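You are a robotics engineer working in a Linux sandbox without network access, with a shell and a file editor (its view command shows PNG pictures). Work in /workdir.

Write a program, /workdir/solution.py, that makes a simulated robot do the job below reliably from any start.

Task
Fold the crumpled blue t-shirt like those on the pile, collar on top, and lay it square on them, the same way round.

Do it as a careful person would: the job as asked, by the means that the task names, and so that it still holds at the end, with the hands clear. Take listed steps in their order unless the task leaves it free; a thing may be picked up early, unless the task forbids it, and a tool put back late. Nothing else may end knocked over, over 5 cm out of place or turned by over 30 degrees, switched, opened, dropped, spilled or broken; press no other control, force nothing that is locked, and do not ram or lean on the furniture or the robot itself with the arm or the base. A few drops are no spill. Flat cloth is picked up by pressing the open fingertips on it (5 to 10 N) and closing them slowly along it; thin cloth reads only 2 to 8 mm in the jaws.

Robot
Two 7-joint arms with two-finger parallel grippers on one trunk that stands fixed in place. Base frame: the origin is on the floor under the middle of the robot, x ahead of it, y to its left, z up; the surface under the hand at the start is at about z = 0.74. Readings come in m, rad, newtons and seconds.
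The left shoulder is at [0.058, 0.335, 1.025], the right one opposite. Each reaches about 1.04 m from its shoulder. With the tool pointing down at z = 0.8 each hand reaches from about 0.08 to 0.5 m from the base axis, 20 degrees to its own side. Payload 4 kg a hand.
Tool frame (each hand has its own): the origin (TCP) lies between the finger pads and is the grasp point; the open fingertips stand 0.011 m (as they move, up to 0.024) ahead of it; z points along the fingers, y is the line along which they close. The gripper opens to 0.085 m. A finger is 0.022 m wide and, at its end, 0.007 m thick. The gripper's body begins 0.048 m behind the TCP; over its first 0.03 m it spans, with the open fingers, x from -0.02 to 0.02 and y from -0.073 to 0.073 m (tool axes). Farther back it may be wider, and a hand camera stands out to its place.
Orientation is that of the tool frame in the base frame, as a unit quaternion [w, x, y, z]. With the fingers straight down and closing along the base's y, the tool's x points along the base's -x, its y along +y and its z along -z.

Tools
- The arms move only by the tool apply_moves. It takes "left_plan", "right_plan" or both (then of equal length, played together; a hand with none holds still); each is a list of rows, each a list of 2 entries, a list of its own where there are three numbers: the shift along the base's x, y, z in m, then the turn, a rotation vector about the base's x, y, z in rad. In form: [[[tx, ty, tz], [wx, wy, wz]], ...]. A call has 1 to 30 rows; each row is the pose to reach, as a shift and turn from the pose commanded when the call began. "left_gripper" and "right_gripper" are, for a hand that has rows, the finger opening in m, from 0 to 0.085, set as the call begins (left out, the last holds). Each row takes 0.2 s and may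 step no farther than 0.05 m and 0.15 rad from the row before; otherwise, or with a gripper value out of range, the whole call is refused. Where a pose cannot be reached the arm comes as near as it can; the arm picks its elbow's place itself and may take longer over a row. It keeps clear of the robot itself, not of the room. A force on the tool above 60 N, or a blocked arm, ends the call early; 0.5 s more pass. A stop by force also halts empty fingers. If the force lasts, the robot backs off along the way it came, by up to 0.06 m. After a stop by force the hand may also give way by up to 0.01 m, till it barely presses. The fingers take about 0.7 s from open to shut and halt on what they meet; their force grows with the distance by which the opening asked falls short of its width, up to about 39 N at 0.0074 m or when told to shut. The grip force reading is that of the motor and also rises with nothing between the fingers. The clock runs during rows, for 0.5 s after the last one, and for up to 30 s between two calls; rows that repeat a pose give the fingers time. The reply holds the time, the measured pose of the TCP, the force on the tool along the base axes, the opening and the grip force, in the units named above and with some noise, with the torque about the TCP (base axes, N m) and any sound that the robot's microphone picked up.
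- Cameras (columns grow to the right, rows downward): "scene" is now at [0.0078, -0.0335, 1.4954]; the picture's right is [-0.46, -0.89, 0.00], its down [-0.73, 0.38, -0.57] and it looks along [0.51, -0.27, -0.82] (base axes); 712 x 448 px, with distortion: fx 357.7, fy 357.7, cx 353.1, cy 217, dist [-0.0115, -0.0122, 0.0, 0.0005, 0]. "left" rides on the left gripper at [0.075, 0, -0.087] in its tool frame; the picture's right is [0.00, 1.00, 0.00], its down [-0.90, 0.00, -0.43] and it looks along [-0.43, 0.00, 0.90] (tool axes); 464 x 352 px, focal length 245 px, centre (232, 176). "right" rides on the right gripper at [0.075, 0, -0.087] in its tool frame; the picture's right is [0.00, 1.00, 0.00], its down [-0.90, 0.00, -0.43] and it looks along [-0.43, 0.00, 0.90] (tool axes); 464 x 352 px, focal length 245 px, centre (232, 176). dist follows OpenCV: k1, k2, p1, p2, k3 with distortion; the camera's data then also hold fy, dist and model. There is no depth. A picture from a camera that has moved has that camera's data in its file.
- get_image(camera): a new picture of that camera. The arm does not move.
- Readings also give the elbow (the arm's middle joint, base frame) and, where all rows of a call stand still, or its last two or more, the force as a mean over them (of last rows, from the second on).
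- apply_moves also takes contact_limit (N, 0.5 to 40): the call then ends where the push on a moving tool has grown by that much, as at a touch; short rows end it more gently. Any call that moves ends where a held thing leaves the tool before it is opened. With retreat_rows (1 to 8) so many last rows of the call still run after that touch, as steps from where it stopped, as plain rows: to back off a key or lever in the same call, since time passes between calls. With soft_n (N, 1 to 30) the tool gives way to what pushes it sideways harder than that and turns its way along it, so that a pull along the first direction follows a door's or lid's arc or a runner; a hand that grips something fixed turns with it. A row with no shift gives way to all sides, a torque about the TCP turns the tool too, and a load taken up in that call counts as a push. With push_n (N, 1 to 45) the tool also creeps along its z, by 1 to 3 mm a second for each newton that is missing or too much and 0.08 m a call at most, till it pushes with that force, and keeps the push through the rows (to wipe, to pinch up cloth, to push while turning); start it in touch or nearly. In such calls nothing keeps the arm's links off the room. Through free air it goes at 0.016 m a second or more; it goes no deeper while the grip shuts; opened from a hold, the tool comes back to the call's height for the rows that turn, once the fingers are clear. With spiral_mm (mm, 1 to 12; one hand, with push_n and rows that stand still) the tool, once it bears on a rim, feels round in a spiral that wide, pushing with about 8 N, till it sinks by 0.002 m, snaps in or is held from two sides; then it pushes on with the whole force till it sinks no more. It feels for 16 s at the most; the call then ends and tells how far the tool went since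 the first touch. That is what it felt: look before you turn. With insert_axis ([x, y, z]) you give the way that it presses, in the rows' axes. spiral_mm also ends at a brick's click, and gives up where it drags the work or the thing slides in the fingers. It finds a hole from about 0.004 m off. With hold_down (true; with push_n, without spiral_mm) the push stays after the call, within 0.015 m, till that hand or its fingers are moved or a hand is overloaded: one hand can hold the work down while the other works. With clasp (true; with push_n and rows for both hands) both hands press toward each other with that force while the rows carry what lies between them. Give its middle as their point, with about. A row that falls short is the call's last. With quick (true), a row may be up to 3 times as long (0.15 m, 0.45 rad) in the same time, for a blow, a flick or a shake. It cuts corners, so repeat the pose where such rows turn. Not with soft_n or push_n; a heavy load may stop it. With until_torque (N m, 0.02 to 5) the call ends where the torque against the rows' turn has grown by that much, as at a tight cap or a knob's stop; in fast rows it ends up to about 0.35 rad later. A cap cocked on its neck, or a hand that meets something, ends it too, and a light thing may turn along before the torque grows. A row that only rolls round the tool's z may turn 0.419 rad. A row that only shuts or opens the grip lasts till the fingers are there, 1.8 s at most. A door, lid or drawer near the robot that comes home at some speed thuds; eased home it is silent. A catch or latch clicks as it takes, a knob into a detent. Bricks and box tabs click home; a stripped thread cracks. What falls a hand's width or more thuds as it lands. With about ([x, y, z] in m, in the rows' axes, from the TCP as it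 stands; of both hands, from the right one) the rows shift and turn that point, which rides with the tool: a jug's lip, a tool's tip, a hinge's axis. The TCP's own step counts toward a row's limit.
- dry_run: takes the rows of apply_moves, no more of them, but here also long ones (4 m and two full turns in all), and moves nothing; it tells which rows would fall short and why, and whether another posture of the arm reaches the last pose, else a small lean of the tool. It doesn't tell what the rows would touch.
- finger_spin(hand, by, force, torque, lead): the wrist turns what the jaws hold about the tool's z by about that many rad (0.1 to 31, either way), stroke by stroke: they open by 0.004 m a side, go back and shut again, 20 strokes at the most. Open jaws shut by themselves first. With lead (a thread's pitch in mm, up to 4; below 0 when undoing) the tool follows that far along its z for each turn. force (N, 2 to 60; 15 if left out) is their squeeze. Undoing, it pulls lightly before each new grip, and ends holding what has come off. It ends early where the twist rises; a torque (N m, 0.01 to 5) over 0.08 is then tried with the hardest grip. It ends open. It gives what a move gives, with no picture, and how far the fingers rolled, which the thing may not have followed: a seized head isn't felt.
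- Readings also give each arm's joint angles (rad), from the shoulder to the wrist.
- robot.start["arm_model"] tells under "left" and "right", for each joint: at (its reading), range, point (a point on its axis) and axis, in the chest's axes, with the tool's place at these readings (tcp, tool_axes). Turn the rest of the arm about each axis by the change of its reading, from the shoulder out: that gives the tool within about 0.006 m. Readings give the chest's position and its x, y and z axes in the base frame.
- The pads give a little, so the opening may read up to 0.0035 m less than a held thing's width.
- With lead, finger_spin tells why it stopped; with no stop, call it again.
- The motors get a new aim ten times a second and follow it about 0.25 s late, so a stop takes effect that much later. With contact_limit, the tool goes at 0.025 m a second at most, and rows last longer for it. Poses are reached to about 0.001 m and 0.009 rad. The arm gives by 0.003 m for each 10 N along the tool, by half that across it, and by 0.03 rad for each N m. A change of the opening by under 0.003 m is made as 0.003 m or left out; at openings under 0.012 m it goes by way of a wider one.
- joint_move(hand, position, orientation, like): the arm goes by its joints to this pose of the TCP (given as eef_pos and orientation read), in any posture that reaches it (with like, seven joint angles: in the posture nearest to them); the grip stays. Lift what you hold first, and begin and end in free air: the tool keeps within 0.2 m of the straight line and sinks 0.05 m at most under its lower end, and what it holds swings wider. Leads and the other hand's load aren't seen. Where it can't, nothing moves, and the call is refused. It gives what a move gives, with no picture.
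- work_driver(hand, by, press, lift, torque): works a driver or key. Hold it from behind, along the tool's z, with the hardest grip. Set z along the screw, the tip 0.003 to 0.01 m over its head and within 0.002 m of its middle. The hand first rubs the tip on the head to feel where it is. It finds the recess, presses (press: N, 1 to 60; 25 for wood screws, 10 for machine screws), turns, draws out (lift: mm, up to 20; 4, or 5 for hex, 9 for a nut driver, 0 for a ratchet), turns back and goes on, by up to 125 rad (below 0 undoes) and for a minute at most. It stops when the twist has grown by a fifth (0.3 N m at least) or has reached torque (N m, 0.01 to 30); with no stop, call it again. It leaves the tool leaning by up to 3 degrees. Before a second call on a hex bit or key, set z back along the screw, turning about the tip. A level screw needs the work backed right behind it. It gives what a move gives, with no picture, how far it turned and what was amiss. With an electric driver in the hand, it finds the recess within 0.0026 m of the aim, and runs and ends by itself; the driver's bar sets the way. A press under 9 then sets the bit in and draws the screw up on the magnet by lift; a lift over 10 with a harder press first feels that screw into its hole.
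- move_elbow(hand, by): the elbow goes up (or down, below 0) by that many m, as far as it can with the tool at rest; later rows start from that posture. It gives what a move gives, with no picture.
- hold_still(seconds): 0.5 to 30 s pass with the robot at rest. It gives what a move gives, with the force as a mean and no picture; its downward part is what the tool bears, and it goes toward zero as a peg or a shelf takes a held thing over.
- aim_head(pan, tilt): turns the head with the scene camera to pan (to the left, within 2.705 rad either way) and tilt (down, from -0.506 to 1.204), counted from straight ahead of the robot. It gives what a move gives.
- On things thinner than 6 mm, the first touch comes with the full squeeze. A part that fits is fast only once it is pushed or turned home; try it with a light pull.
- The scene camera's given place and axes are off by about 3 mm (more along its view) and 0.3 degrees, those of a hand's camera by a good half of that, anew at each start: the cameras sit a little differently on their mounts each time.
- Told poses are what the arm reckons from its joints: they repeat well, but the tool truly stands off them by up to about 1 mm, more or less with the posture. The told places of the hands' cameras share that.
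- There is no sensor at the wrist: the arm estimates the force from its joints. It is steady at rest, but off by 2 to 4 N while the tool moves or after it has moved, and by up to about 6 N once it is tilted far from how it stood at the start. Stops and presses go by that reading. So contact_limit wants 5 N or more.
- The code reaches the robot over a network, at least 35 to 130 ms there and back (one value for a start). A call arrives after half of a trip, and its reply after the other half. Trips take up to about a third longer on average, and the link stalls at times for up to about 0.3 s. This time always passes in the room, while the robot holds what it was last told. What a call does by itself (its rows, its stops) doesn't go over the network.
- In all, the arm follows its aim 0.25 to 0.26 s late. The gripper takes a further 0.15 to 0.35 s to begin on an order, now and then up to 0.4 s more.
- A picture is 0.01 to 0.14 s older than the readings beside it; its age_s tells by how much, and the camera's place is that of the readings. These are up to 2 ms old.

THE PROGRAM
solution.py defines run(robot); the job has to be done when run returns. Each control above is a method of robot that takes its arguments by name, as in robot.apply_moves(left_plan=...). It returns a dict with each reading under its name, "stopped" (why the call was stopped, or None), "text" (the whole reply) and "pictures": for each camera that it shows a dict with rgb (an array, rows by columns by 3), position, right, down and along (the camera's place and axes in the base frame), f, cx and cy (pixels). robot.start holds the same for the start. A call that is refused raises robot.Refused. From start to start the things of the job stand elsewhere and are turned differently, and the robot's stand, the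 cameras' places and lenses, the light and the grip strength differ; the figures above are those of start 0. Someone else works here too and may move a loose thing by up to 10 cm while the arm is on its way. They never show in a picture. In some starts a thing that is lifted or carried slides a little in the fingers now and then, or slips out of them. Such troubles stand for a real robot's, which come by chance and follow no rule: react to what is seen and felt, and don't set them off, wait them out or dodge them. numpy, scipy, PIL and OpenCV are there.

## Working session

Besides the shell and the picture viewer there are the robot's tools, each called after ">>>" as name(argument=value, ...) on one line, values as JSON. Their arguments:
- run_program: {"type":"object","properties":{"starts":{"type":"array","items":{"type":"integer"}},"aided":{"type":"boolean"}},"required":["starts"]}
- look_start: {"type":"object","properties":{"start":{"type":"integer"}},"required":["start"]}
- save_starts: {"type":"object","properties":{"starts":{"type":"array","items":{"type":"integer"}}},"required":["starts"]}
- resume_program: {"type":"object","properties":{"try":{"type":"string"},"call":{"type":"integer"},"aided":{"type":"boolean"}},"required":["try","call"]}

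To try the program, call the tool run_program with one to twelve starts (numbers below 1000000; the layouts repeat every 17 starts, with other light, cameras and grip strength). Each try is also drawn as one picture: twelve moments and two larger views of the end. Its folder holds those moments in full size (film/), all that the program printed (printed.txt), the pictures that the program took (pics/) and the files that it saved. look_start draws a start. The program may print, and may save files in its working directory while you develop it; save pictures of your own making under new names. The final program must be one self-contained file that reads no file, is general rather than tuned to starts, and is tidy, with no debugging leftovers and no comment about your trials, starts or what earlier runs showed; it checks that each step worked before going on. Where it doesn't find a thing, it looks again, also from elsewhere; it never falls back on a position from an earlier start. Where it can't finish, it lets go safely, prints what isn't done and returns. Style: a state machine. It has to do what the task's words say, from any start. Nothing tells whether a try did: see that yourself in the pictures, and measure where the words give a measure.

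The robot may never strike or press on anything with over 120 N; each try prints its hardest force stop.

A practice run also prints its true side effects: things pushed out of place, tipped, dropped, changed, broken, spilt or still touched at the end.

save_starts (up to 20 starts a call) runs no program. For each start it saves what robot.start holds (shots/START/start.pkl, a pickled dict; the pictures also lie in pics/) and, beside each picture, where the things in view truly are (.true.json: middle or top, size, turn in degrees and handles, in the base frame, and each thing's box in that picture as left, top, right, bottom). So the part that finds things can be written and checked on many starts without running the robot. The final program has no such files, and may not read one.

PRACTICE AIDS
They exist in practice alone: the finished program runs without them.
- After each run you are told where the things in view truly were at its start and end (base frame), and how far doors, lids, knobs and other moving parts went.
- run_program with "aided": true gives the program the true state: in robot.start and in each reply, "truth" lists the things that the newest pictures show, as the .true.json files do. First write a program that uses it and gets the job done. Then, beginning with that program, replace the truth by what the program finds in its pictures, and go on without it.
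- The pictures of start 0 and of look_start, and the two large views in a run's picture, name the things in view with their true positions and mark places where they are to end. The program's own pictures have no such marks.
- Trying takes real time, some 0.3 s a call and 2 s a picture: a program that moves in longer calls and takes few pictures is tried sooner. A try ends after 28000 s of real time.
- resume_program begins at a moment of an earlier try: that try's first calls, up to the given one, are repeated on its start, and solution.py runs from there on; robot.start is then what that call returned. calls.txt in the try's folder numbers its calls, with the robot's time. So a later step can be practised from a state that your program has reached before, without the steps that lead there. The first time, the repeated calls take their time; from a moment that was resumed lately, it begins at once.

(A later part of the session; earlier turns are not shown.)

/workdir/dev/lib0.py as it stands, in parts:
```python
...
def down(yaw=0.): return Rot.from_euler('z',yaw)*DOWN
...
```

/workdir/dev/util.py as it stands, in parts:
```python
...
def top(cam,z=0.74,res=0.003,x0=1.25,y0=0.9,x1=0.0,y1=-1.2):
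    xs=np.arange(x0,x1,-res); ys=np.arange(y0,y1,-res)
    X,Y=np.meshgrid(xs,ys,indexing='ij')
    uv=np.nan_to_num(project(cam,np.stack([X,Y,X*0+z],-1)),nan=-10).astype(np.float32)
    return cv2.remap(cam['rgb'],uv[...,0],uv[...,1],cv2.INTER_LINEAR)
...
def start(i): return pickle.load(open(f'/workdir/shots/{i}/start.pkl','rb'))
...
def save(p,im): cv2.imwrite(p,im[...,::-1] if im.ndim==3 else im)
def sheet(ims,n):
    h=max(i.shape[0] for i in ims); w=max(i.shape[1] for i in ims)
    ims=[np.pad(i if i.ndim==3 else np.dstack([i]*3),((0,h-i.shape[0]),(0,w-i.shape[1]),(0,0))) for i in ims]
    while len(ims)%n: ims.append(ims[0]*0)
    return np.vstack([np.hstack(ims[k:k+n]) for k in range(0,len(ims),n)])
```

View /workdir/runs/002_start1/film.png

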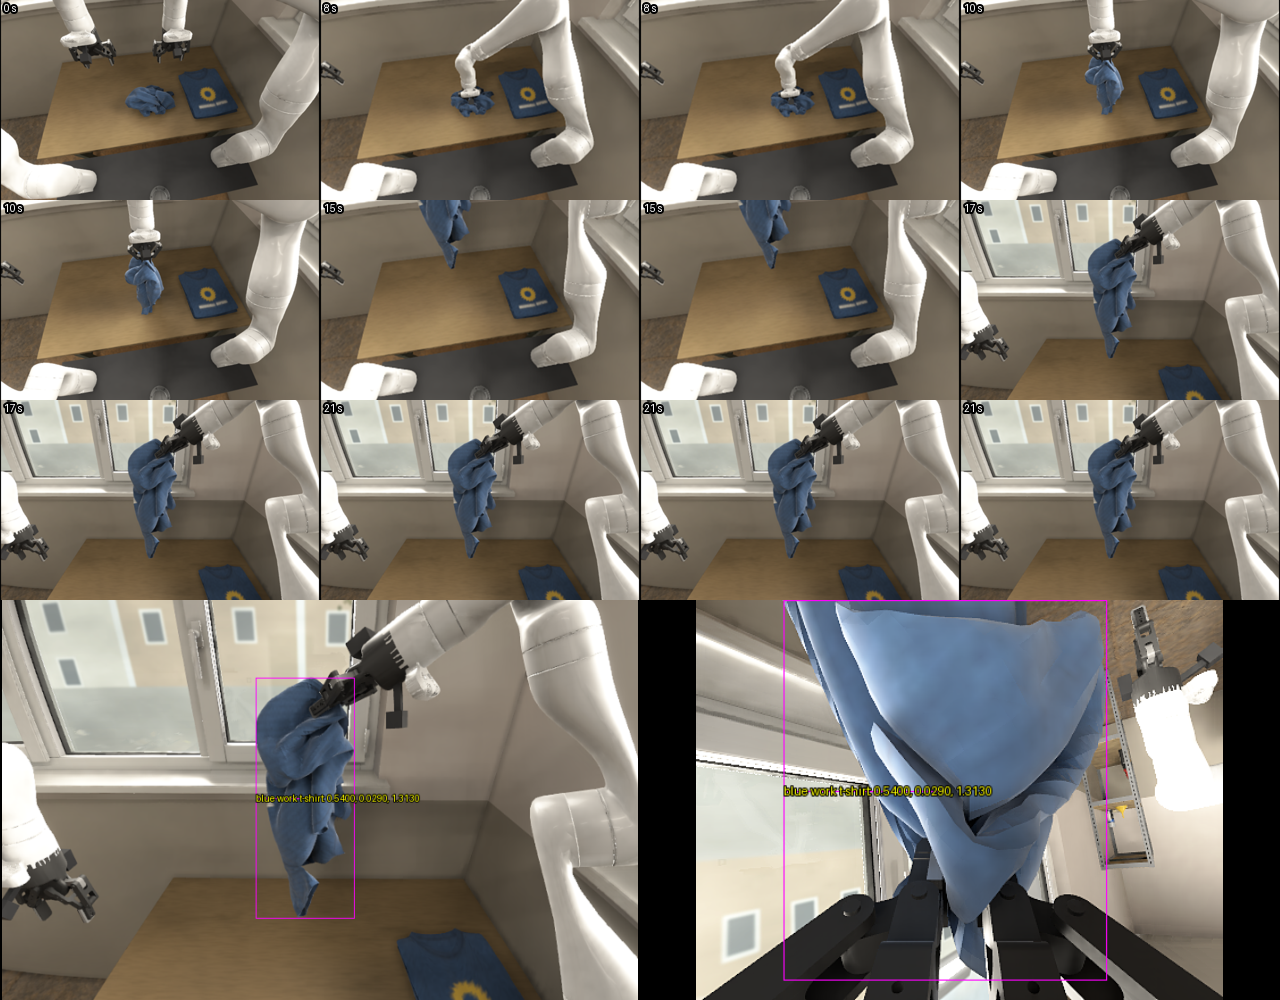

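```bash
cd /workdir; python3 -c "
import cv2
im=cv2.imread('runs/002_start1/pics/013_scene.png')[80:380,240:460]
a=cv2.resize(im,None,fx=3,fy=3,interpolation=cv2.INTER_CUBIC)
b=cv2.resize(cv2.imread('shots/6/pics/000_right.png'),(1186,900),interpolation=cv2.INTER_CUBIC)
import numpy as np
cv2.imwrite('/tmp/t.png',np.hstack([a,b]))"
```

```text
(no output)
```

View /tmp/t.png

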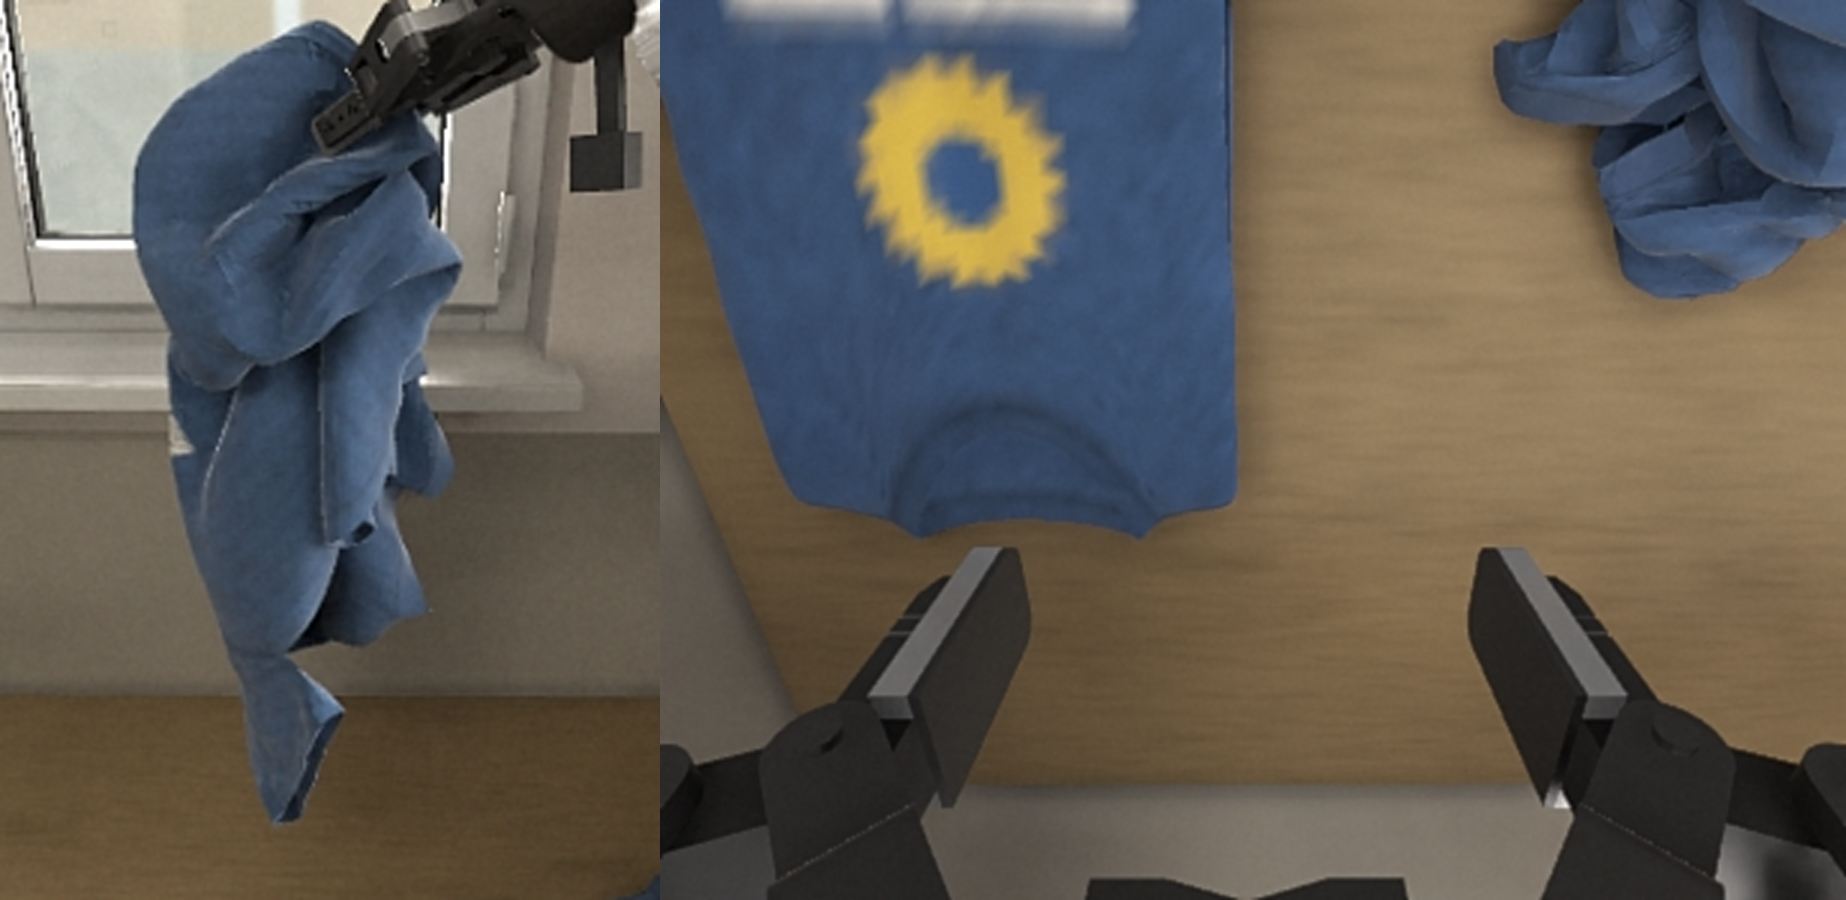

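>>> run_program(starts=[0,1,2,3,6,12], aided=true)

```text
start 0: the program ran to its end; ended at 8 s after 6 calls; force stops 0; side effects: none; picture: runs/003_start0/film.png
truly, at the start (base frame, m): blue work t-shirt middle [0.508, -0.066, 0.782], its own corners (two of the hem, then the upper outer ends) [[0.439, -0.111, 0.741], [0.535, -0.095, 0.799], [0.455, -0.18, 0.741], [0.476, -0.05, 0.741]], the middle of its top edge [0.515, -0.151, 0.742], 14% lying open; folded blue t-shirt middle [0.577, -0.415, 0.769], turned -79.0 degrees; folded blue t-shirt middle [0.581, -0.414, 0.749], turned -82.0 degrees
truly, at the end (base frame, m): blue work t-shirt middle [0.508, -0.066, 0.782], its own corners (two of the hem, then the upper outer ends) [[0.439, -0.111, 0.741], [0.535, -0.095, 0.799], [0.455, -0.18, 0.741], [0.476, -0.05, 0.741]], the middle of its top edge [0.515, -0.151, 0.742], 14% lying open; folded blue t-shirt middle [0.577, -0.415, 0.769], turned -79.0 degrees; folded blue t-shirt middle [0.581, -0.414, 0.749], turned -82.0 degrees
wall 1798071017.975678
#1 aim_head real 0.9 t=1.4 stop=None [0.4949, 0.2238, 1.0237] F[-0.1, 0.1, 0.0] w0.0852 g0.0 | [0.4881, -0.2391, 1.0196] F[-0.1, 0.0, 0.0] w0.0852 g0.0
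#2 apply_moves real 3.1 t=4.4 stop=None [0.4187, 0.3651, 1.0845] F[0.1, -0.7, 1.1] w0.0852 g0.1 | [0.5003, -0.0905, 1.0045] F[0.8, -1.2, 0.7] w0.0852 g0.2
#3 apply_moves real 0.8 t=5.2 stop=None [0.419, 0.365, 1.0848] F[0.2, -0.2, 1.0] w0.0852 g0.0 | [0.5006, -0.0903, 1.0036] F[0.2, -1.5, 1.3] w0.0852 g0.1
#4 apply_moves real 2.6 t=7.1 stop=None [0.4189, 0.365, 1.0848] F[0.2, -0.2, 1.0] w0.0852 g0.0 | [0.5006, -0.0904, 1.0035] F[0.6, -1.5, 1.1] w0.0 g28.4
#5 apply_moves real 1.0 t=7.9 stop=None [0.419, 0.365, 1.0847] F[0.1, -0.1, 1.0] w0.0852 g0.0 | [0.4994, -0.0905, 1.0035] F[1.0, -1.6, 0.3] w0.0 g27.6
#6 get_image real 1.6 t=7.9 stop=None [0.419, 0.365, 1.0847] F[0.1, -0.1, 1.0] w0.0852 g0.0 | [0.4994, -0.0905, 1.0035] F[1.0, -1.6, 0.3] w0.0 g27.6
    {'name': 'blue work t-shirt', 'centre': [0.508, -0.066, 0.782], 'corners': [[0.641, -0.079, 0.749], [0.475, 0.075, 0.808], [0.423, -0.137, 0.742], [0.555, -0.223, 0.742]], 'top_z': 0.864, 'own_corners': [[0.439, -0.111, 0.741], [0.535, -0.095, 0.799], [0.455, -0.18, 0.741], [0.476, -0.05, 0.741]], 'lies_open': 0.14, 'neck': [0.515, -0.151, 0.742]}
wall 1798071028.0009496

start 1: the program ran to its end; ended at 8 s after 6 calls; force stops 0; side effects: none; picture: runs/003_start1/film.png
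truly, at the start (base frame, m): blue work t-shirt middle [0.431, -0.024, 0.782], its own corners (two of the hem, then the upper outer ends) [[0.358, -0.064, 0.741], [0.455, -0.055, 0.799], [0.369, -0.134, 0.741], [0.4, -0.006, 0.741]], the middle of its top edge [0.431, -0.11, 0.742], 14% lying open; folded blue t-shirt middle [0.459, -0.383, 0.769], turned -86.0 degrees; folded blue t-shirt middle [0.464, -0.387, 0.749], turned -89.0 degrees
truly, at the end (base frame, m): blue work t-shirt middle [0.431, -0.024, 0.782], its own corners (two of the hem, then the upper outer ends) [[0.358, -0.064, 0.741], [0.455, -0.055, 0.799], [0.369, -0.134, 0.741], [0.4, -0.006, 0.741]], the middle of its top edge [0.431, -0.11, 0.742], 14% lying open; folded blue t-shirt middle [0.459, -0.383, 0.769], turned -86.0 degrees; folded blue t-shirt middle [0.464, -0.387, 0.749], turned -89.0 degrees
wall 1798071018.8725984
#1 aim_head real 1.1 t=1.4 stop=None [0.432, 0.1574, 1.1089] F[0.0, 0.1, 0.1] w0.0852 g0.1 | [0.4419, -0.1274, 1.0802] F[0.0, 0.0, 0.0] w0.0852 g0.0
#2 apply_moves real 3.5 t=4.8 stop=None [0.402, 0.3844, 1.1004] F[1.0, 0.1, -0.6] w0.0852 g0.1 | [0.4313, -0.0379, 1.0097] F[1.1, 0.5, 0.1] w0.0852 g0.0
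#3 apply_moves real 0.8 t=5.6 stop=None [0.4022, 0.3839, 1.1006] F[1.0, 0.5, -0.5] w0.0852 g0.0 | [0.4299, -0.0376, 1.0089] F[1.6, 0.7, -0.2] w0.0852 g0.1
#4 apply_moves real 2.7 t=7.2 stop=None [0.4022, 0.384, 1.1005] F[0.9, 0.6, -0.6] w0.0852 g0.2 | [0.43, -0.0377, 1.0088] F[1.7, 0.7, -0.1] w0.0 g22.3
#5 apply_moves real 1.0 t=8.0 stop=None [0.4022, 0.384, 1.1005] F[1.0, 0.5, -0.5] w0.0852 g0.1 | [0.4292, -0.0376, 1.0079] F[1.6, 0.7, -0.2] w0.0 g22.6
#6 get_image real 2.1 t=8.0 stop=None [0.4022, 0.384, 1.1005] F[1.0, 0.5, -0.5] w0.0852 g0.1 | [0.4292, -0.0376, 1.0079] F[1.6, 0.7, -0.2] w0.0 g22.6
    {'name': 'blue work t-shirt', 'centre': [0.431, -0.024, 0.782], 'corners': [[0.563, -0.048, 0.749], [0.409, 0.119, 0.808], [0.34, -0.089, 0.742], [0.465, -0.184, 0.742]], 'top_z': 0.864, 'own_corners': [[0.358, -0.064, 0.741], [0.455, -0.055, 0.799], [0.369, -0.134, 0.741], [0.4, -0.006, 0.741]], 'lies_open': 0.14, 'neck': [0.431, -0.11, 0.742]}
wall 1798071030.0864081

start 2: the program ran to its end; ended at 9 s after 6 calls; force stops 0; side effects: none; picture: runs/003_start2/film.png
truly, at the start (base frame, m): blue work t-shirt middle [0.401, 0.097, 0.782], its own corners (two of the hem, then the upper outer ends) [[0.319, 0.085, 0.741], [0.414, 0.06, 0.799], [0.306, 0.015, 0.741], [0.378, 0.125, 0.741]], the middle of its top edge [0.372, 0.017, 0.742], 14% lying open; folded blue t-shirt middle [0.448, -0.233, 0.769], turned -100.0 degrees; folded blue t-shirt middle [0.451, -0.242, 0.749], turned -103.0 degrees
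truly, at the end (base frame, m): blue work t-shirt middle [0.401, 0.097, 0.782], its own corners (two of the hem, then the upper outer ends) [[0.319, 0.085, 0.741], [0.414, 0.06, 0.799], [0.306, 0.015, 0.741], [0.378, 0.125, 0.741]], the middle of its top edge [0.372, 0.017, 0.742], 14% lying open; folded blue t-shirt middle [0.448, -0.233, 0.769], turned -100.0 degrees
wall 1798071019.4758255
#1 aim_head real 1.2 t=1.5 stop=None [0.4019, 0.3663, 1.11] F[-0.3, -0.3, 0.2] w0.0853 g0.1 | [0.4566, -0.0547, 1.0123] F[0.0, 0.0, 0.0] w0.0853 g0.2
#2 apply_moves real 4.0 t=5.2 stop=None [0.4, 0.409, 1.1004] F[-0.3, 0.4, -0.1] w0.0853 g0.1 | [0.4979, 0.0397, 0.9996] F[0.6, -0.9, -0.1] w0.0853 g0.1
#3 apply_moves real 2.3 t=6.0 stop=None [0.4001, 0.4088, 1.1003] F[0.2, -0.2, 0.1] w0.0853 g0.1 | [0.4967, 0.0388, 0.9962] F[1.0, -1.0, 1.1] w0.0853 g0.1
#4 apply_moves real 2.1 t=8.0 stop=None [0.4001, 0.4088, 1.1003] F[0.2, 0.0, -0.2] w0.0853 g0.0 | [0.4971, 0.0395, 0.9962] F[0.6, -1.0, 0.7] w0.0 g27.5
#5 apply_moves real 1.1 t=8.9 stop=None [0.4001, 0.4088, 1.1003] F[0.2, -0.1, 0.1] w0.0853 g0.0 | [0.4971, 0.0395, 0.9962] F[0.7, -1.0, 0.7] w0.0 g27.5
#6 get_image real 2.0 t=8.9 stop=None [0.4001, 0.4088, 1.1003] F[0.2, -0.1, 0.1] w0.0853 g0.0 | [0.4971, 0.0395, 0.9962] F[0.7, -1.0, 0.7] w0.0 g27.5
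    {'name': 'blue work t-shirt', 'centre': [0.401, 0.097, 0.782], 'corners': [[0.517, 0.03, 0.749], [0.429, 0.239, 0.808], [0.294, 0.067, 0.742], [0.38, -0.065, 0.742]], 'top_z': 0.864, 'own_corners': [[0.319, 0.085, 0.741], [0.414, 0.06, 0.799], [0.306, 0.015, 0.741], [0.378, 0.125, 0.741]], 'lies_open': 0.14, 'neck': [0.372, 0.017, 0.742]}
wall 1798071032.1818445

start 3: the program ran to its end; ended at 8 s after 6 calls; force stops 0; side effects: none; picture: runs/003_start3/film.png
truly, at the start (base frame, m): blue work t-shirt middle [0.56, -0.129, 0.782], its own corners (two of the hem, then the upper outer ends) [[0.512, -0.197, 0.741], [0.596, -0.146, 0.799], [0.553, -0.255, 0.741], [0.525, -0.127, 0.741]], the middle of its top edge [0.598, -0.206, 0.742], 14% lying open; folded blue t-shirt middle [0.731, -0.449, 0.769], turned -93.0 degrees; folded blue t-shirt middle [0.736, -0.461, 0.749], turned -96.0 degrees
truly, at the end (base frame, m): blue work t-shirt middle [0.56, -0.129, 0.782], its own corners (two of the hem, then the upper outer ends) [[0.512, -0.197, 0.741], [0.596, -0.146, 0.799], [0.553, -0.255, 0.741], [0.525, -0.127, 0.741]], the middle of its top edge [0.598, -0.206, 0.742], 14% lying open
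wall 1798071019.6553502
#1 aim_head real 0.9 t=1.4 stop=None [0.5178, 0.1658, 1.0219] F[-0.3, -0.1, -0.4] w0.0851 g0.0 | [0.4816, -0.2521, 1.0208] F[0.0, -0.1, 0.1] w0.0851 g0.0
#2 apply_moves real 3.6 t=5.3 stop=None [0.4005, 0.4335, 1.1001] F[0.1, -0.5, 0.7] w0.0851 g0.1 | [0.4881, -0.0268, 0.97] F[0.8, -1.1, -0.6] w0.0851 g0.0
#3 apply_moves real 2.0 t=6.1 stop=None [0.4003, 0.4331, 1.1001] F[0.2, -0.7, 0.8] w0.0851 g0.0 | [0.487, -0.0265, 0.9656] F[0.8, -1.7, -0.2] w0.0851 g0.0
#4 apply_moves real 1.3 t=7.6 stop=None [0.4003, 0.4331, 1.1001] F[0.3, -0.7, 0.8] w0.0851 g0.1 | [0.487, -0.0264, 0.9655] F[0.9, -1.7, -0.2] w0.0 g29.1
#5 apply_moves real 1.0 t=8.3 stop=None [0.4003, 0.4332, 1.1001] F[0.3, -0.6, 0.8] w0.0851 g0.1 | [0.486, -0.0265, 0.9644] F[0.2, -2.1, -0.3] w0.0 g29.0
#6 get_image real 2.2 t=8.3 stop=None [0.4003, 0.4332, 1.1001] F[0.3, -0.6, 0.8] w0.0851 g0.1 | [0.486, -0.0265, 0.9644] F[0.2, -2.1, -0.3] w0.0 g29.0
    {'name': 'blue work t-shirt', 'centre': [0.56, -0.129, 0.782], 'corners': [[0.689, -0.093, 0.749], [0.478, -0.01, 0.808], [0.507, -0.227, 0.742], [0.661, -0.258, 0.742]], 'top_z': 0.864, 'own_corners': [[0.512, -0.197, 0.741], [0.596, -0.146, 0.799], [0.553, -0.255, 0.741], [0.525, -0.127, 0.741]], 'lies_open': 0.14, 'neck': [0.598, -0.206, 0.742]}
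wall 1798071030.779952

start 6: the program ran to its end; ended at 9 s after 6 calls; force stops 0; side effects: none; picture: runs/003_start6/film.png
truly, at the start (base frame, m): blue work t-shirt middle [0.393, 0.118, 0.782], its own corners (two of the hem, then the upper outer ends) [[0.314, 0.094, 0.741], [0.41, 0.082, 0.799], [0.31, 0.024, 0.741], [0.367, 0.141, 0.741]], the middle of its top edge [0.375, 0.034, 0.742], 14% lying open; folded blue t-shirt middle [0.495, -0.314, 0.769], turned -91.0 degrees; folded blue t-shirt middle [0.5, -0.324, 0.749], turned -93.0 degrees
truly, at the end (base frame, m): blue work t-shirt middle [0.393, 0.118, 0.782], its own corners (two of the hem, then the upper outer ends) [[0.314, 0.094, 0.741], [0.41, 0.082, 0.799], [0.31, 0.024, 0.741], [0.367, 0.141, 0.741]], the middle of its top edge [0.375, 0.034, 0.742], 14% lying open
wall 1798071018.0745006
#1 aim_head real 1.1 t=1.5 stop=None [0.4849, 0.2456, 1.0498] F[0.6, 0.1, 0.1] w0.0853 g0.0 | [0.5166, -0.1686, 1.029] F[0.0, 0.2, 0.1] w0.0853 g0.0
#2 apply_moves real 4.2 t=5.4 stop=None [0.4, 0.4145, 1.1006] F[0.4, -0.1, 0.9] w0.0853 g0.1 | [0.3084, 0.0814, 0.9906] F[0.9, 0.2, -0.3] w0.0853 g0.0
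#3 apply_moves real 2.7 t=6.2 stop=None [0.3999, 0.4142, 1.1005] F[0.4, 0.0, 0.9] w0.0853 g0.1 | [0.3081, 0.0815, 0.9896] F[0.7, 0.5, -0.5] w0.0853 g0.0
#4 apply_moves real 1.4 t=7.8 stop=None [0.3999, 0.4142, 1.1006] F[0.3, 0.0, 0.8] w0.0853 g0.1 | [0.3081, 0.0815, 0.9894] F[0.7, 0.4, -0.8] w0.0 g29.5
#5 apply_moves real 1.0 t=8.7 stop=None [0.3999, 0.4141, 1.1006] F[0.4, -0.1, 0.8] w0.0853 g0.0 | [0.3068, 0.0815, 0.9892] F[0.9, 0.5, -0.6] w0.0 g29.7
#6 get_image real 2.1 t=8.7 stop=None [0.3999, 0.4141, 1.1006] F[0.4, -0.1, 0.8] w0.0853 g0.0 | [0.3068, 0.0815, 0.9892] F[0.9, 0.5, -0.6] w0.0 g29.7
    {'name': 'blue work t-shirt', 'centre': [0.393, 0.118, 0.782], 'corners': [[0.517, 0.066, 0.749], [0.403, 0.262, 0.808], [0.291, 0.074, 0.742], [0.393, -0.046, 0.742]], 'top_z': 0.864, 'own_corners': [[0.314, 0.094, 0.741], [0.41, 0.082, 0.799], [0.31, 0.024, 0.741], [0.367, 0.141, 0.741]], 'lies_open': 0.14, 'neck': [0.375, 0.034, 0.742]}
wall 1798071030.6493206

start 12: the program crashed; ended at 5 s after 3 calls; force stops 0; side effects: none; picture: runs/003_start12/film.png
truly, at the start (base frame, m): blue work t-shirt middle [0.407, -0.006, 0.782], its own corners (two of the hem, then the upper outer ends) [[0.33, -0.035, 0.741], [0.427, -0.04, 0.799], [0.331, -0.106, 0.741], [0.379, 0.016, 0.741]], the middle of its top edge [0.396, -0.091, 0.742], 14% lying open; folded blue t-shirt middle [0.569, -0.401, 0.769], turned -92.0 degrees; folded blue t-shirt middle [0.574, -0.412, 0.749], turned -94.0 degrees
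truly, at the end (base frame, m): blue work t-shirt middle [0.407, -0.006, 0.782], its own corners (two of the hem, then the upper outer ends) [[0.33, -0.035, 0.741], [0.427, -0.04, 0.799], [0.331, -0.106, 0.741], [0.379, 0.016, 0.741]], the middle of its top edge [0.396, -0.091, 0.742], 14% lying open; folded blue t-shirt middle [0.569, -0.401, 0.769], turned -92.0 degrees; folded blue t-shirt middle [0.574, -0.412, 0.749], turned -94.0 degrees
wall 1798071018.8837254
#1 aim_head real 1.0 t=1.5 stop=None [0.5211, 0.1549, 1.0148] F[0.2, -0.1, 0.4] w0.0851 g0.1 | [0.4079, -0.213, 1.1032] F[-0.5, 0.0, -0.3] w0.0851 g0.0
#2 apply_moves real 3.2 t=4.6 stop=None [0.4384, 0.3227, 1.0735] F[0.6, -2.4, -0.7] w0.0851 g0.1 | [0.4134, -0.1719, 1.0372] F[1.4, -1.9, 0.4] w0.0851 g0.0
Traceback (most recent call last):
  File "solution.py", line 74, in run
    b.move(left=[((0.4,0.4,1.1),down(1.5)),((0.4,0.5,1.1),down(3.0))],right=[((p[0],p[1],1.0),down(yaw/2)),((p[0],p[1],0.9),down(yaw))])
    ~~~~~~^^^^^^^^^^^^^^^^^^^^^^^^^^^^^^^^^^^^^^^^^^^^^^^^^^^^^^^^^^^^^^^^^^^^^^^^^^^^^^^^^^^^^^^^^^^^^^^^^^^^^^^^^^^^^^^^^^^^^^^^^^^^^^
  File "solution.py", line 37, in move
    return s.play(rows,grip,**kw)
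           ~~~~~~^^^^^^^^^^^^^^^^
  File "solution.py", line 46, in play
    r=s.call('apply_moves',**args)
  File "solution.py", line 14, in call
    t=time.time(); r=getattr(s.r,name)(**kw); s.n+=1
                     ~~~~~~~~~~~~~~~~~^^^^^^
Refused: row 1 steps farther than a row can; nothing moved
```

```bash
cd /workdir; for d in runs/*; do echo $d; grep -E '^wall|^#' $d/printed.txt | sed 's/stop=None.*|/|/'; done | tail -75; cat /tmp/load.txt | tail -8
```

```text
runs/002_start1
#1 apply_moves real 2.2 t=3.1 | [0.431, -0.0241, 0.9195] F[-0.6, -0.2, -0.6] w0.0852 g0.0
#2 apply_moves real 11.1 t=4.3 | [0.4308, -0.0225, 0.7923] F[0.2, -0.1, 2.7] w0.0852 g0.0
#3 apply_moves real 88.9 t=8.2 | [0.4313, -0.0243, 0.7932] F[-0.4, -2.2, 7.2] w0.0128 g24.7
#4 get_image real 3.7 t=8.2 | [0.4313, -0.0243, 0.7932] F[-0.4, -2.2, 7.2] w0.0128 g24.7
#5 apply_moves real 36.8 t=10.2 | [0.4305, -0.0242, 1.097] F[-0.2, -1.3, -1.2] w0.0116 g22.1
#6 get_image real 2.5 t=10.2 | [0.4305, -0.0242, 1.097] F[-0.2, -1.3, -1.2] w0.0116 g22.1
#7 apply_moves real 95.5 t=15.4 | [0.5172, -0.0065, 1.4744] F[-2.1, -0.3, -2.2] w0.0108 g19.3
#8 aim_head real 31.1 t=16.9 | [0.5171, -0.0065, 1.4741] F[-1.6, -0.5, -2.1] w0.0108 g19.2
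#9 get_image real 3.6 t=16.9 | [0.5171, -0.0065, 1.4741] F[-1.6, -0.5, -2.1] w0.0108 g19.2
#10 hold_still real 79.9 t=20.6 | [0.5172, -0.0065, 1.474] F[-1.6, -0.3, -2.0] w0.0108 g19.0
#11 get_image real 3.6 t=20.6 | [0.5172, -0.0065, 1.474] F[-1.6, -0.3, -2.0] w0.0108 g19.0
runs/003_start0
wall 1798071017.975678
#1 aim_head real 0.9 t=1.4 | [0.4881, -0.2391, 1.0196] F[-0.1, 0.0, 0.0] w0.0852 g0.0
#2 apply_moves real 3.1 t=4.4 | [0.5003, -0.0905, 1.0045] F[0.8, -1.2, 0.7] w0.0852 g0.2
#3 apply_moves real 0.8 t=5.2 | [0.5006, -0.0903, 1.0036] F[0.2, -1.5, 1.3] w0.0852 g0.1
#4 apply_moves real 2.6 t=7.1 | [0.5006, -0.0904, 1.0035] F[0.6, -1.5, 1.1] w0.0 g28.4
#5 apply_moves real 1.0 t=7.9 | [0.4994, -0.0905, 1.0035] F[1.0, -1.6, 0.3] w0.0 g27.6
#6 get_image real 1.6 t=7.9 | [0.4994, -0.0905, 1.0035] F[1.0, -1.6, 0.3] w0.0 g27.6
wall 1798071028.0009496
runs/003_start1
wall 1798071018.8725984
#1 aim_head real 1.1 t=1.4 | [0.4419, -0.1274, 1.0802] F[0.0, 0.0, 0.0] w0.0852 g0.0
#2 apply_moves real 3.5 t=4.8 | [0.4313, -0.0379, 1.0097] F[1.1, 0.5, 0.1] w0.0852 g0.0
#3 apply_moves real 0.8 t=5.6 | [0.4299, -0.0376, 1.0089] F[1.6, 0.7, -0.2] w0.0852 g0.1
#4 apply_moves real 2.7 t=7.2 | [0.43, -0.0377, 1.0088] F[1.7, 0.7, -0.1] w0.0 g22.3
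#5 apply_moves real 1.0 t=8.0 | [0.4292, -0.0376, 1.0079] F[1.6, 0.7, -0.2] w0.0 g22.6
#6 get_image real 2.1 t=8.0 | [0.4292, -0.0376, 1.0079] F[1.6, 0.7, -0.2] w0.0 g22.6
wall 1798071030.0864081
runs/003_start12
wall 1798071018.8837254
#1 aim_head real 1.0 t=1.5 | [0.4079, -0.213, 1.1032] F[-0.5, 0.0, -0.3] w0.0851 g0.0
#2 apply_moves real 3.2 t=4.6 | [0.4134, -0.1719, 1.0372] F[1.4, -1.9, 0.4] w0.0851 g0.0
runs/003_start2
wall 1798071019.4758255
#1 aim_head real 1.2 t=1.5 | [0.4566, -0.0547, 1.0123] F[0.0, 0.0, 0.0] w0.0853 g0.2
#2 apply_moves real 4.0 t=5.2 | [0.4979, 0.0397, 0.9996] F[0.6, -0.9, -0.1] w0.0853 g0.1
#3 apply_moves real 2.3 t=6.0 | [0.4967, 0.0388, 0.9962] F[1.0, -1.0, 1.1] w0.0853 g0.1
#4 apply_moves real 2.1 t=8.0 | [0.4971, 0.0395, 0.9962] F[0.6, -1.0, 0.7] w0.0 g27.5
#5 apply_moves real 1.1 t=8.9 | [0.4971, 0.0395, 0.9962] F[0.7, -1.0, 0.7] w0.0 g27.5
#6 get_image real 2.0 t=8.9 | [0.4971, 0.0395, 0.9962] F[0.7, -1.0, 0.7] w0.0 g27.5
wall 1798071032.1818445
runs/003_start3
wall 1798071019.6553502
#1 aim_head real 0.9 t=1.4 | [0.4816, -0.2521, 1.0208] F[0.0, -0.1, 0.1] w0.0851 g0.0
#2 apply_moves real 3.6 t=5.3 | [0.4881, -0.0268, 0.97] F[0.8, -1.1, -0.6] w0.0851 g0.0
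#3 apply_moves real 2.0 t=6.1 | [0.487, -0.0265, 0.9656] F[0.8, -1.7, -0.2] w0.0851 g0.0
#4 apply_moves real 1.3 t=7.6 | [0.487, -0.0264, 0.9655] F[0.9, -1.7, -0.2] w0.0 g29.1
#5 apply_moves real 1.0 t=8.3 | [0.486, -0.0265, 0.9644] F[0.2, -2.1, -0.3] w0.0 g29.0
#6 get_image real 2.2 t=8.3 | [0.486, -0.0265, 0.9644] F[0.2, -2.1, -0.3] w0.0 g29.0
wall 1798071030.779952
runs/003_start6
wall 1798071018.0745006
#1 aim_head real 1.1 t=1.5 | [0.5166, -0.1686, 1.029] F[0.0, 0.2, 0.1] w0.0853 g0.0
#2 apply_moves real 4.2 t=5.4 | [0.3084, 0.0814, 0.9906] F[0.9, 0.2, -0.3] w0.0853 g0.0
#3 apply_moves real 2.7 t=6.2 | [0.3081, 0.0815, 0.9896] F[0.7, 0.5, -0.5] w0.0853 g0.0
#4 apply_moves real 1.4 t=7.8 | [0.3081, 0.0815, 0.9894] F[0.7, 0.4, -0.8] w0.0 g29.5
#5 apply_moves real 1.0 t=8.7 | [0.3068, 0.0815, 0.9892] F[0.9, 0.5, -0.6] w0.0 g29.7
#6 get_image real 2.1 t=8.7 | [0.3068, 0.0815, 0.9892] F[0.9, 0.5, -0.6] w0.0 g29.7
wall 1798071030.6493206
1798070988
0.00 0.00 0.00 2/127 1168
1798071003
0.00 0.00 0.00 1/126 1171
1798071018
0.00 0.00 0.00 2/135 1199
1798071033
0.00 0.00 0.00 1/133 1226
```

```bash
cd /workdir/dev; cat > kin.py <<'E'
import numpy as np
from scipy.spatial.transform import Rotation as Rot
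def rodr(a,t):
    K=np.array([[0,-a[2],a[1]],[a[2],0,-a[0]],[-a[1],a[0],0]]); return np.eye(3)+np.sin(t)*K+(1-np.cos(t))*K@K
class Arm:
    def __init__(s,start,h):
        m=start['arm_model'][h]; C=np.array(start['chest axes']).T; c=np.array(start['chest position'])
        s.q0=np.array(m['at']); s.lim=np.array(m['range']); s.P=np.array(m['point'])@C.T+c; s.A=np.array(m['axis'])@C.T
        s.A/=np.linalg.norm(s.A,axis=1)[:,None]
        s.tcp=C@np.array(m['tcp'])+c; s.R=C@np.array(m['tool_axes']).T
    def fk(s,q):
        R=np.eye(3); t=np.zeros(3); P=[];A=[]
        for i in range(7):
            P.append(R@s.P[i]+t); A.append(R@s.A[i])
            Ri=rodr(s.A[i],q[i]-s.q0[i]); t=t+R@(s.P[i]-Ri@s.P[i]); R=R@Ri
        return R@s.tcp+t,R@s.R,np.array(P),np.array(A)
    def ik(s,q,p,R,it=30):
        q=np.array(q,float)
        for _ in range(it):
            x,Rx,P,A=s.fk(q); e=np.r_[p-x,0.3*Rot.from_matrix(R@Rx.T).as_rotvec()]
            if np.linalg.norm(e)<3e-4: break
            J=np.r_[np.cross(A,x-P).T,0.3*A.T]; free=np.ones(7)
            for _ in range(3):
                Jf=J*free; dq=Jf.T@np.linalg.solve(Jf@Jf.T+4e-4*np.eye(6),e)
                bad=((q<=s.lim[:,0]+1e-6)&(dq<0))|((q>=s.lim[:,1]-1e-6)&(dq>0))
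                if not bad.any(): break
                free[bad]=0
            q=np.clip(q+dq*min(1,0.3/max(1e-9,abs(dq).max())),*s.lim.T)
        return q,np.linalg.norm(e)
    def follow(s,q,poses,n=20):
        worst=0
        for p1,R1 in poses:
            p0,R0,_,_=s.fk(q); R0=Rot.from_matrix(R0); w=(R1*R0.inv()).as_rotvec()
            for i in range(1,n+1):
                q,e=s.ik(q,p0+(np.array(p1)-p0)*i/n,(Rot.from_rotvec(w*i/n)*R0).as_matrix()); worst=max(worst,e)
        return q,worst
E
python3 -c "
from util import *; from kin import *; from lib0 import *
np.set_printoptions(precision=3,suppress=True)
s=start(1)
L=Arm(s,'left');R=Arm(s,'right')
print(L.q0,R.q0)
print(L.follow(L.q0,[((0.4,0.5,1.1),down())]),[-1.377, 0.518, -1.494, 1.48, 0.518, 1.613, 3.06])
q,e=R.follow(R.q0,[((0.431,-0.024,0.92),down())]);print(q,e,[0.365, 0.585, -0.515, 1.569, 0.318, 1.073, 2.18])
print(R.follow(q,[((0.431,-0.024,0.79),down()),((0.431,-0.024,1.1),down()),([0.5172, -0.0065, 1.474],Rot.from_quat([0.381, -0.386, 0.798, 0.261],scalar_first=True))]),[0.094, 0.648, -2.384, 0.443, 1.557, 1.756, 3.065])
def swivel(A,q):
    x,_,P,_=A.fk(q); S,E,W=P[1],P[3],P[5]; u=(W-S)/np.linalg.norm(W-S); up=np.array([0,0,1.])-u*u[2]; up/=np.linalg.norm(up); e=E-S
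    return np.degrees(np.arctan2(e@np.cross(up,u),e@up))
print(swivel(L,L.q0),swivel(L,[-1.377, 0.518, -1.494, 1.48, 0.518, 1.613, 3.06]),swivel(R,R.q0),swivel(R,[0.365, 0.585, -0.515, 1.569, 0.318, 1.073, 2.18]),swivel(R,[0.094, 0.648, -2.384, 0.443, 1.557, 1.756, 3.065]))
for i in range(20):
    s=start(i);L=Arm(s,'left');R=Arm(s,'right'); print(i,L.q0,R.q0,round(swivel(L,L.q0)),round(swivel(R,R.q0)))
"
```

```text
[ 0.062  0.27  -0.507  1.378  0.131  1.528  2.583] [ 0.102  0.339 -0.556  1.391  0.179  1.46   2.489]
(array([-1.379,  0.523, -1.502,  1.481,  0.523,  1.614,  3.054]), np.float64(0.00025046950746839474)) [-1.377, 0.518, -1.494, 1.48, 0.518, 1.613, 3.06]
[ 0.364  0.583 -0.513  1.567  0.312  1.074  2.186] 0.00013803083236270245 [0.365, 0.585, -0.515, 1.569, 0.318, 1.073, 2.18]
(array([ 0.094,  0.655, -2.413,  0.459,  1.582,  1.761,  3.054]), np.float64(0.0009191235234011785)) [0.094, 0.648, -2.384, 0.443, 1.557, 1.756, 3.065]
10.521494582604179 42.95496203004929 -13.493791297827572 -17.691319644592852 -125.2207571637708
0 [-0.297  0.476 -0.833  1.475  0.355  1.347  2.582] [-0.456  0.538 -1.07   1.517  0.478  1.369  2.491] 24 -33
1 [ 0.062  0.27  -0.507  1.378  0.131  1.528  2.583] [ 0.102  0.339 -0.556  1.391  0.179  1.46   2.489] 11 -13
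2 [ 1.969 -0.693  1.205  1.605  0.656  1.773  2.435] [ 0.44   0.458 -0.259  1.391  0.118  1.307  2.437] 64 -8
3 [-0.024  0.515 -0.612  1.347  0.293  1.368  2.556] [-0.55   0.58  -1.208  1.541  0.547  1.4    2.443] 20 -38
4 [ 0.564  0.4   -0.385  1.356  0.148  1.412  2.196] [ 0.127  0.361  0.77   1.43  -0.25   1.45  -2.501] 11 18
5 [ 0.934  0.396  0.145  1.315 -0.056  1.433  2.35 ] [-0.067  0.516  0.73   1.271 -0.337  1.476 -2.381] -3 23
6 [-0.105  0.337 -0.423  1.469  0.14   1.365  2.816] [-0.125  0.552 -0.8    1.336  0.391  1.411  2.484] 10 -27
7 [ 0.8    0.693 -0.049  0.626  0.032  1.824  2.312] [ 0.5    0.176  1.031  1.6   -0.152  1.451 -2.599] 4 13
8 [ 0.727  0.657 -0.18   0.886  0.108  1.602  2.275] [ 0.495  0.256  1.138  1.465 -0.233  1.568 -2.51 ] 8 20
9 [ 0.645  0.761  0.058  0.597 -0.042  1.784  2.529] [-0.04   0.484  0.709  1.395 -0.314  1.376 -2.39 ] -1 21
10 [ 0.866  0.356  0.082  1.188 -0.029  1.598  2.352] [ 0.427  0.303  0.939  1.577 -0.248  1.386 -2.606] -2 19
11 [ 0.602  0.385 -0.342  1.206  0.124  1.572  2.22 ] [-0.13   0.333  0.663  1.376 -0.203  1.501 -2.362] 10 15
12 [-0.016  0.545 -0.644  1.337  0.323  1.364  2.518] [-0.648  0.456 -1.485  1.513  0.457  1.581  2.32 ] 22 -38
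13 [ 0.819  0.382 -0.023  1.219  0.009  1.54   2.301] [-0.027  0.41   0.767  1.307 -0.281  1.532 -2.379] 1 21
14 [ 0.807  0.37  -0.023  1.262  0.008  1.51   2.312] [ 1.989 -0.609  1.313  1.57   0.594  1.715  2.51 ] 1 -55
15 [-0.143  0.283 -0.39   1.473  0.108  1.407  2.891] [ 0.074  0.324 -0.567  1.391  0.17   1.476  2.507] 8 -13
16 [ 0.539  0.716 -0.165  0.75   0.109  1.681  2.489] [ 0.509  0.453  1.218  1.441 -0.424  1.536 -2.453] 9 33
17 [-0.065  0.265 -0.634  1.435  0.156  1.492  2.577] [-0.558  0.588 -1.278  1.467  0.562  1.496  2.43 ] 12 -41
18 [-0.106  0.314 -0.408  1.406  0.125  1.446  2.839] [-0.095  0.556 -0.753  1.358  0.377  1.373  2.487] 10 -25
19 [ 2.147 -0.768  1.275  1.635  0.739  1.727  2.306] [ 0.635  0.28  -0.144  1.423  0.04   1.441  2.364] 66 -3
```

```bash
cd /workdir/dev; python3 -c "
from util import *
ims=[];T={}
for i in range(17):
    s=start(i); im=top(s['pictures']['scene']); L=np.log(cv2.GaussianBlur(im,(0,0),1).astype(np.float32)+10)
    gx=np.minimum(np.abs(np.gradient(L,axis=0)).sum(2),0.15); gy=np.minimum(np.abs(np.gradient(L,axis=1)).sum(2),0.15)
    H,W=233,400
    cx=np.cumsum(gx,1); cy=np.cumsum(gy,0)
    a=cx[:,W:]-cx[:,:-W]; b=cy[H:]-cy[:-H]
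    sc=a[H:]+a[:-H]+b[:,W:]+b[:,:-W]; sc[135:]=0
    r,c=np.unravel_index(sc.argmax(),sc.shape)
    T[i]=(round(float(1.25-(r+H)*.003),3),round(float(0.9-c*.003),3))
    im=im.copy(); cv2.rectangle(im,(c,r),(c+W,r+H),(255,0,0),1); cv2.putText(im,str(i),(30,50),0,1,(255,0,0),2); ims.append(cv2.resize(im,None,fx=.55,fy=.55,interpolation=cv2.INTER_AREA))
print(T)
save('/tmp/t.png',sheet(ims,4))
"
```

```text
{0: (0.344, 0.546), 1: (0.194, 0.594), 2: (0.2, 0.711), 3: (0.398, 0.495), 4: (0.359, 0.354), 5: (0.254, 0.15), 6: (0.251, 0.651), 7: (0.392, 0.252), 8: (0.302, 0.207), 9: (0.239, 0.198), 10: (0.398, 0.294), 11: (0.302, 0.309), 12: (0.242, 0.561), 13: (0.392, 0.3), 14: (0.338, 0.351), 15: (0.401, 0.6), 16: (0.191, 0.396)}
```

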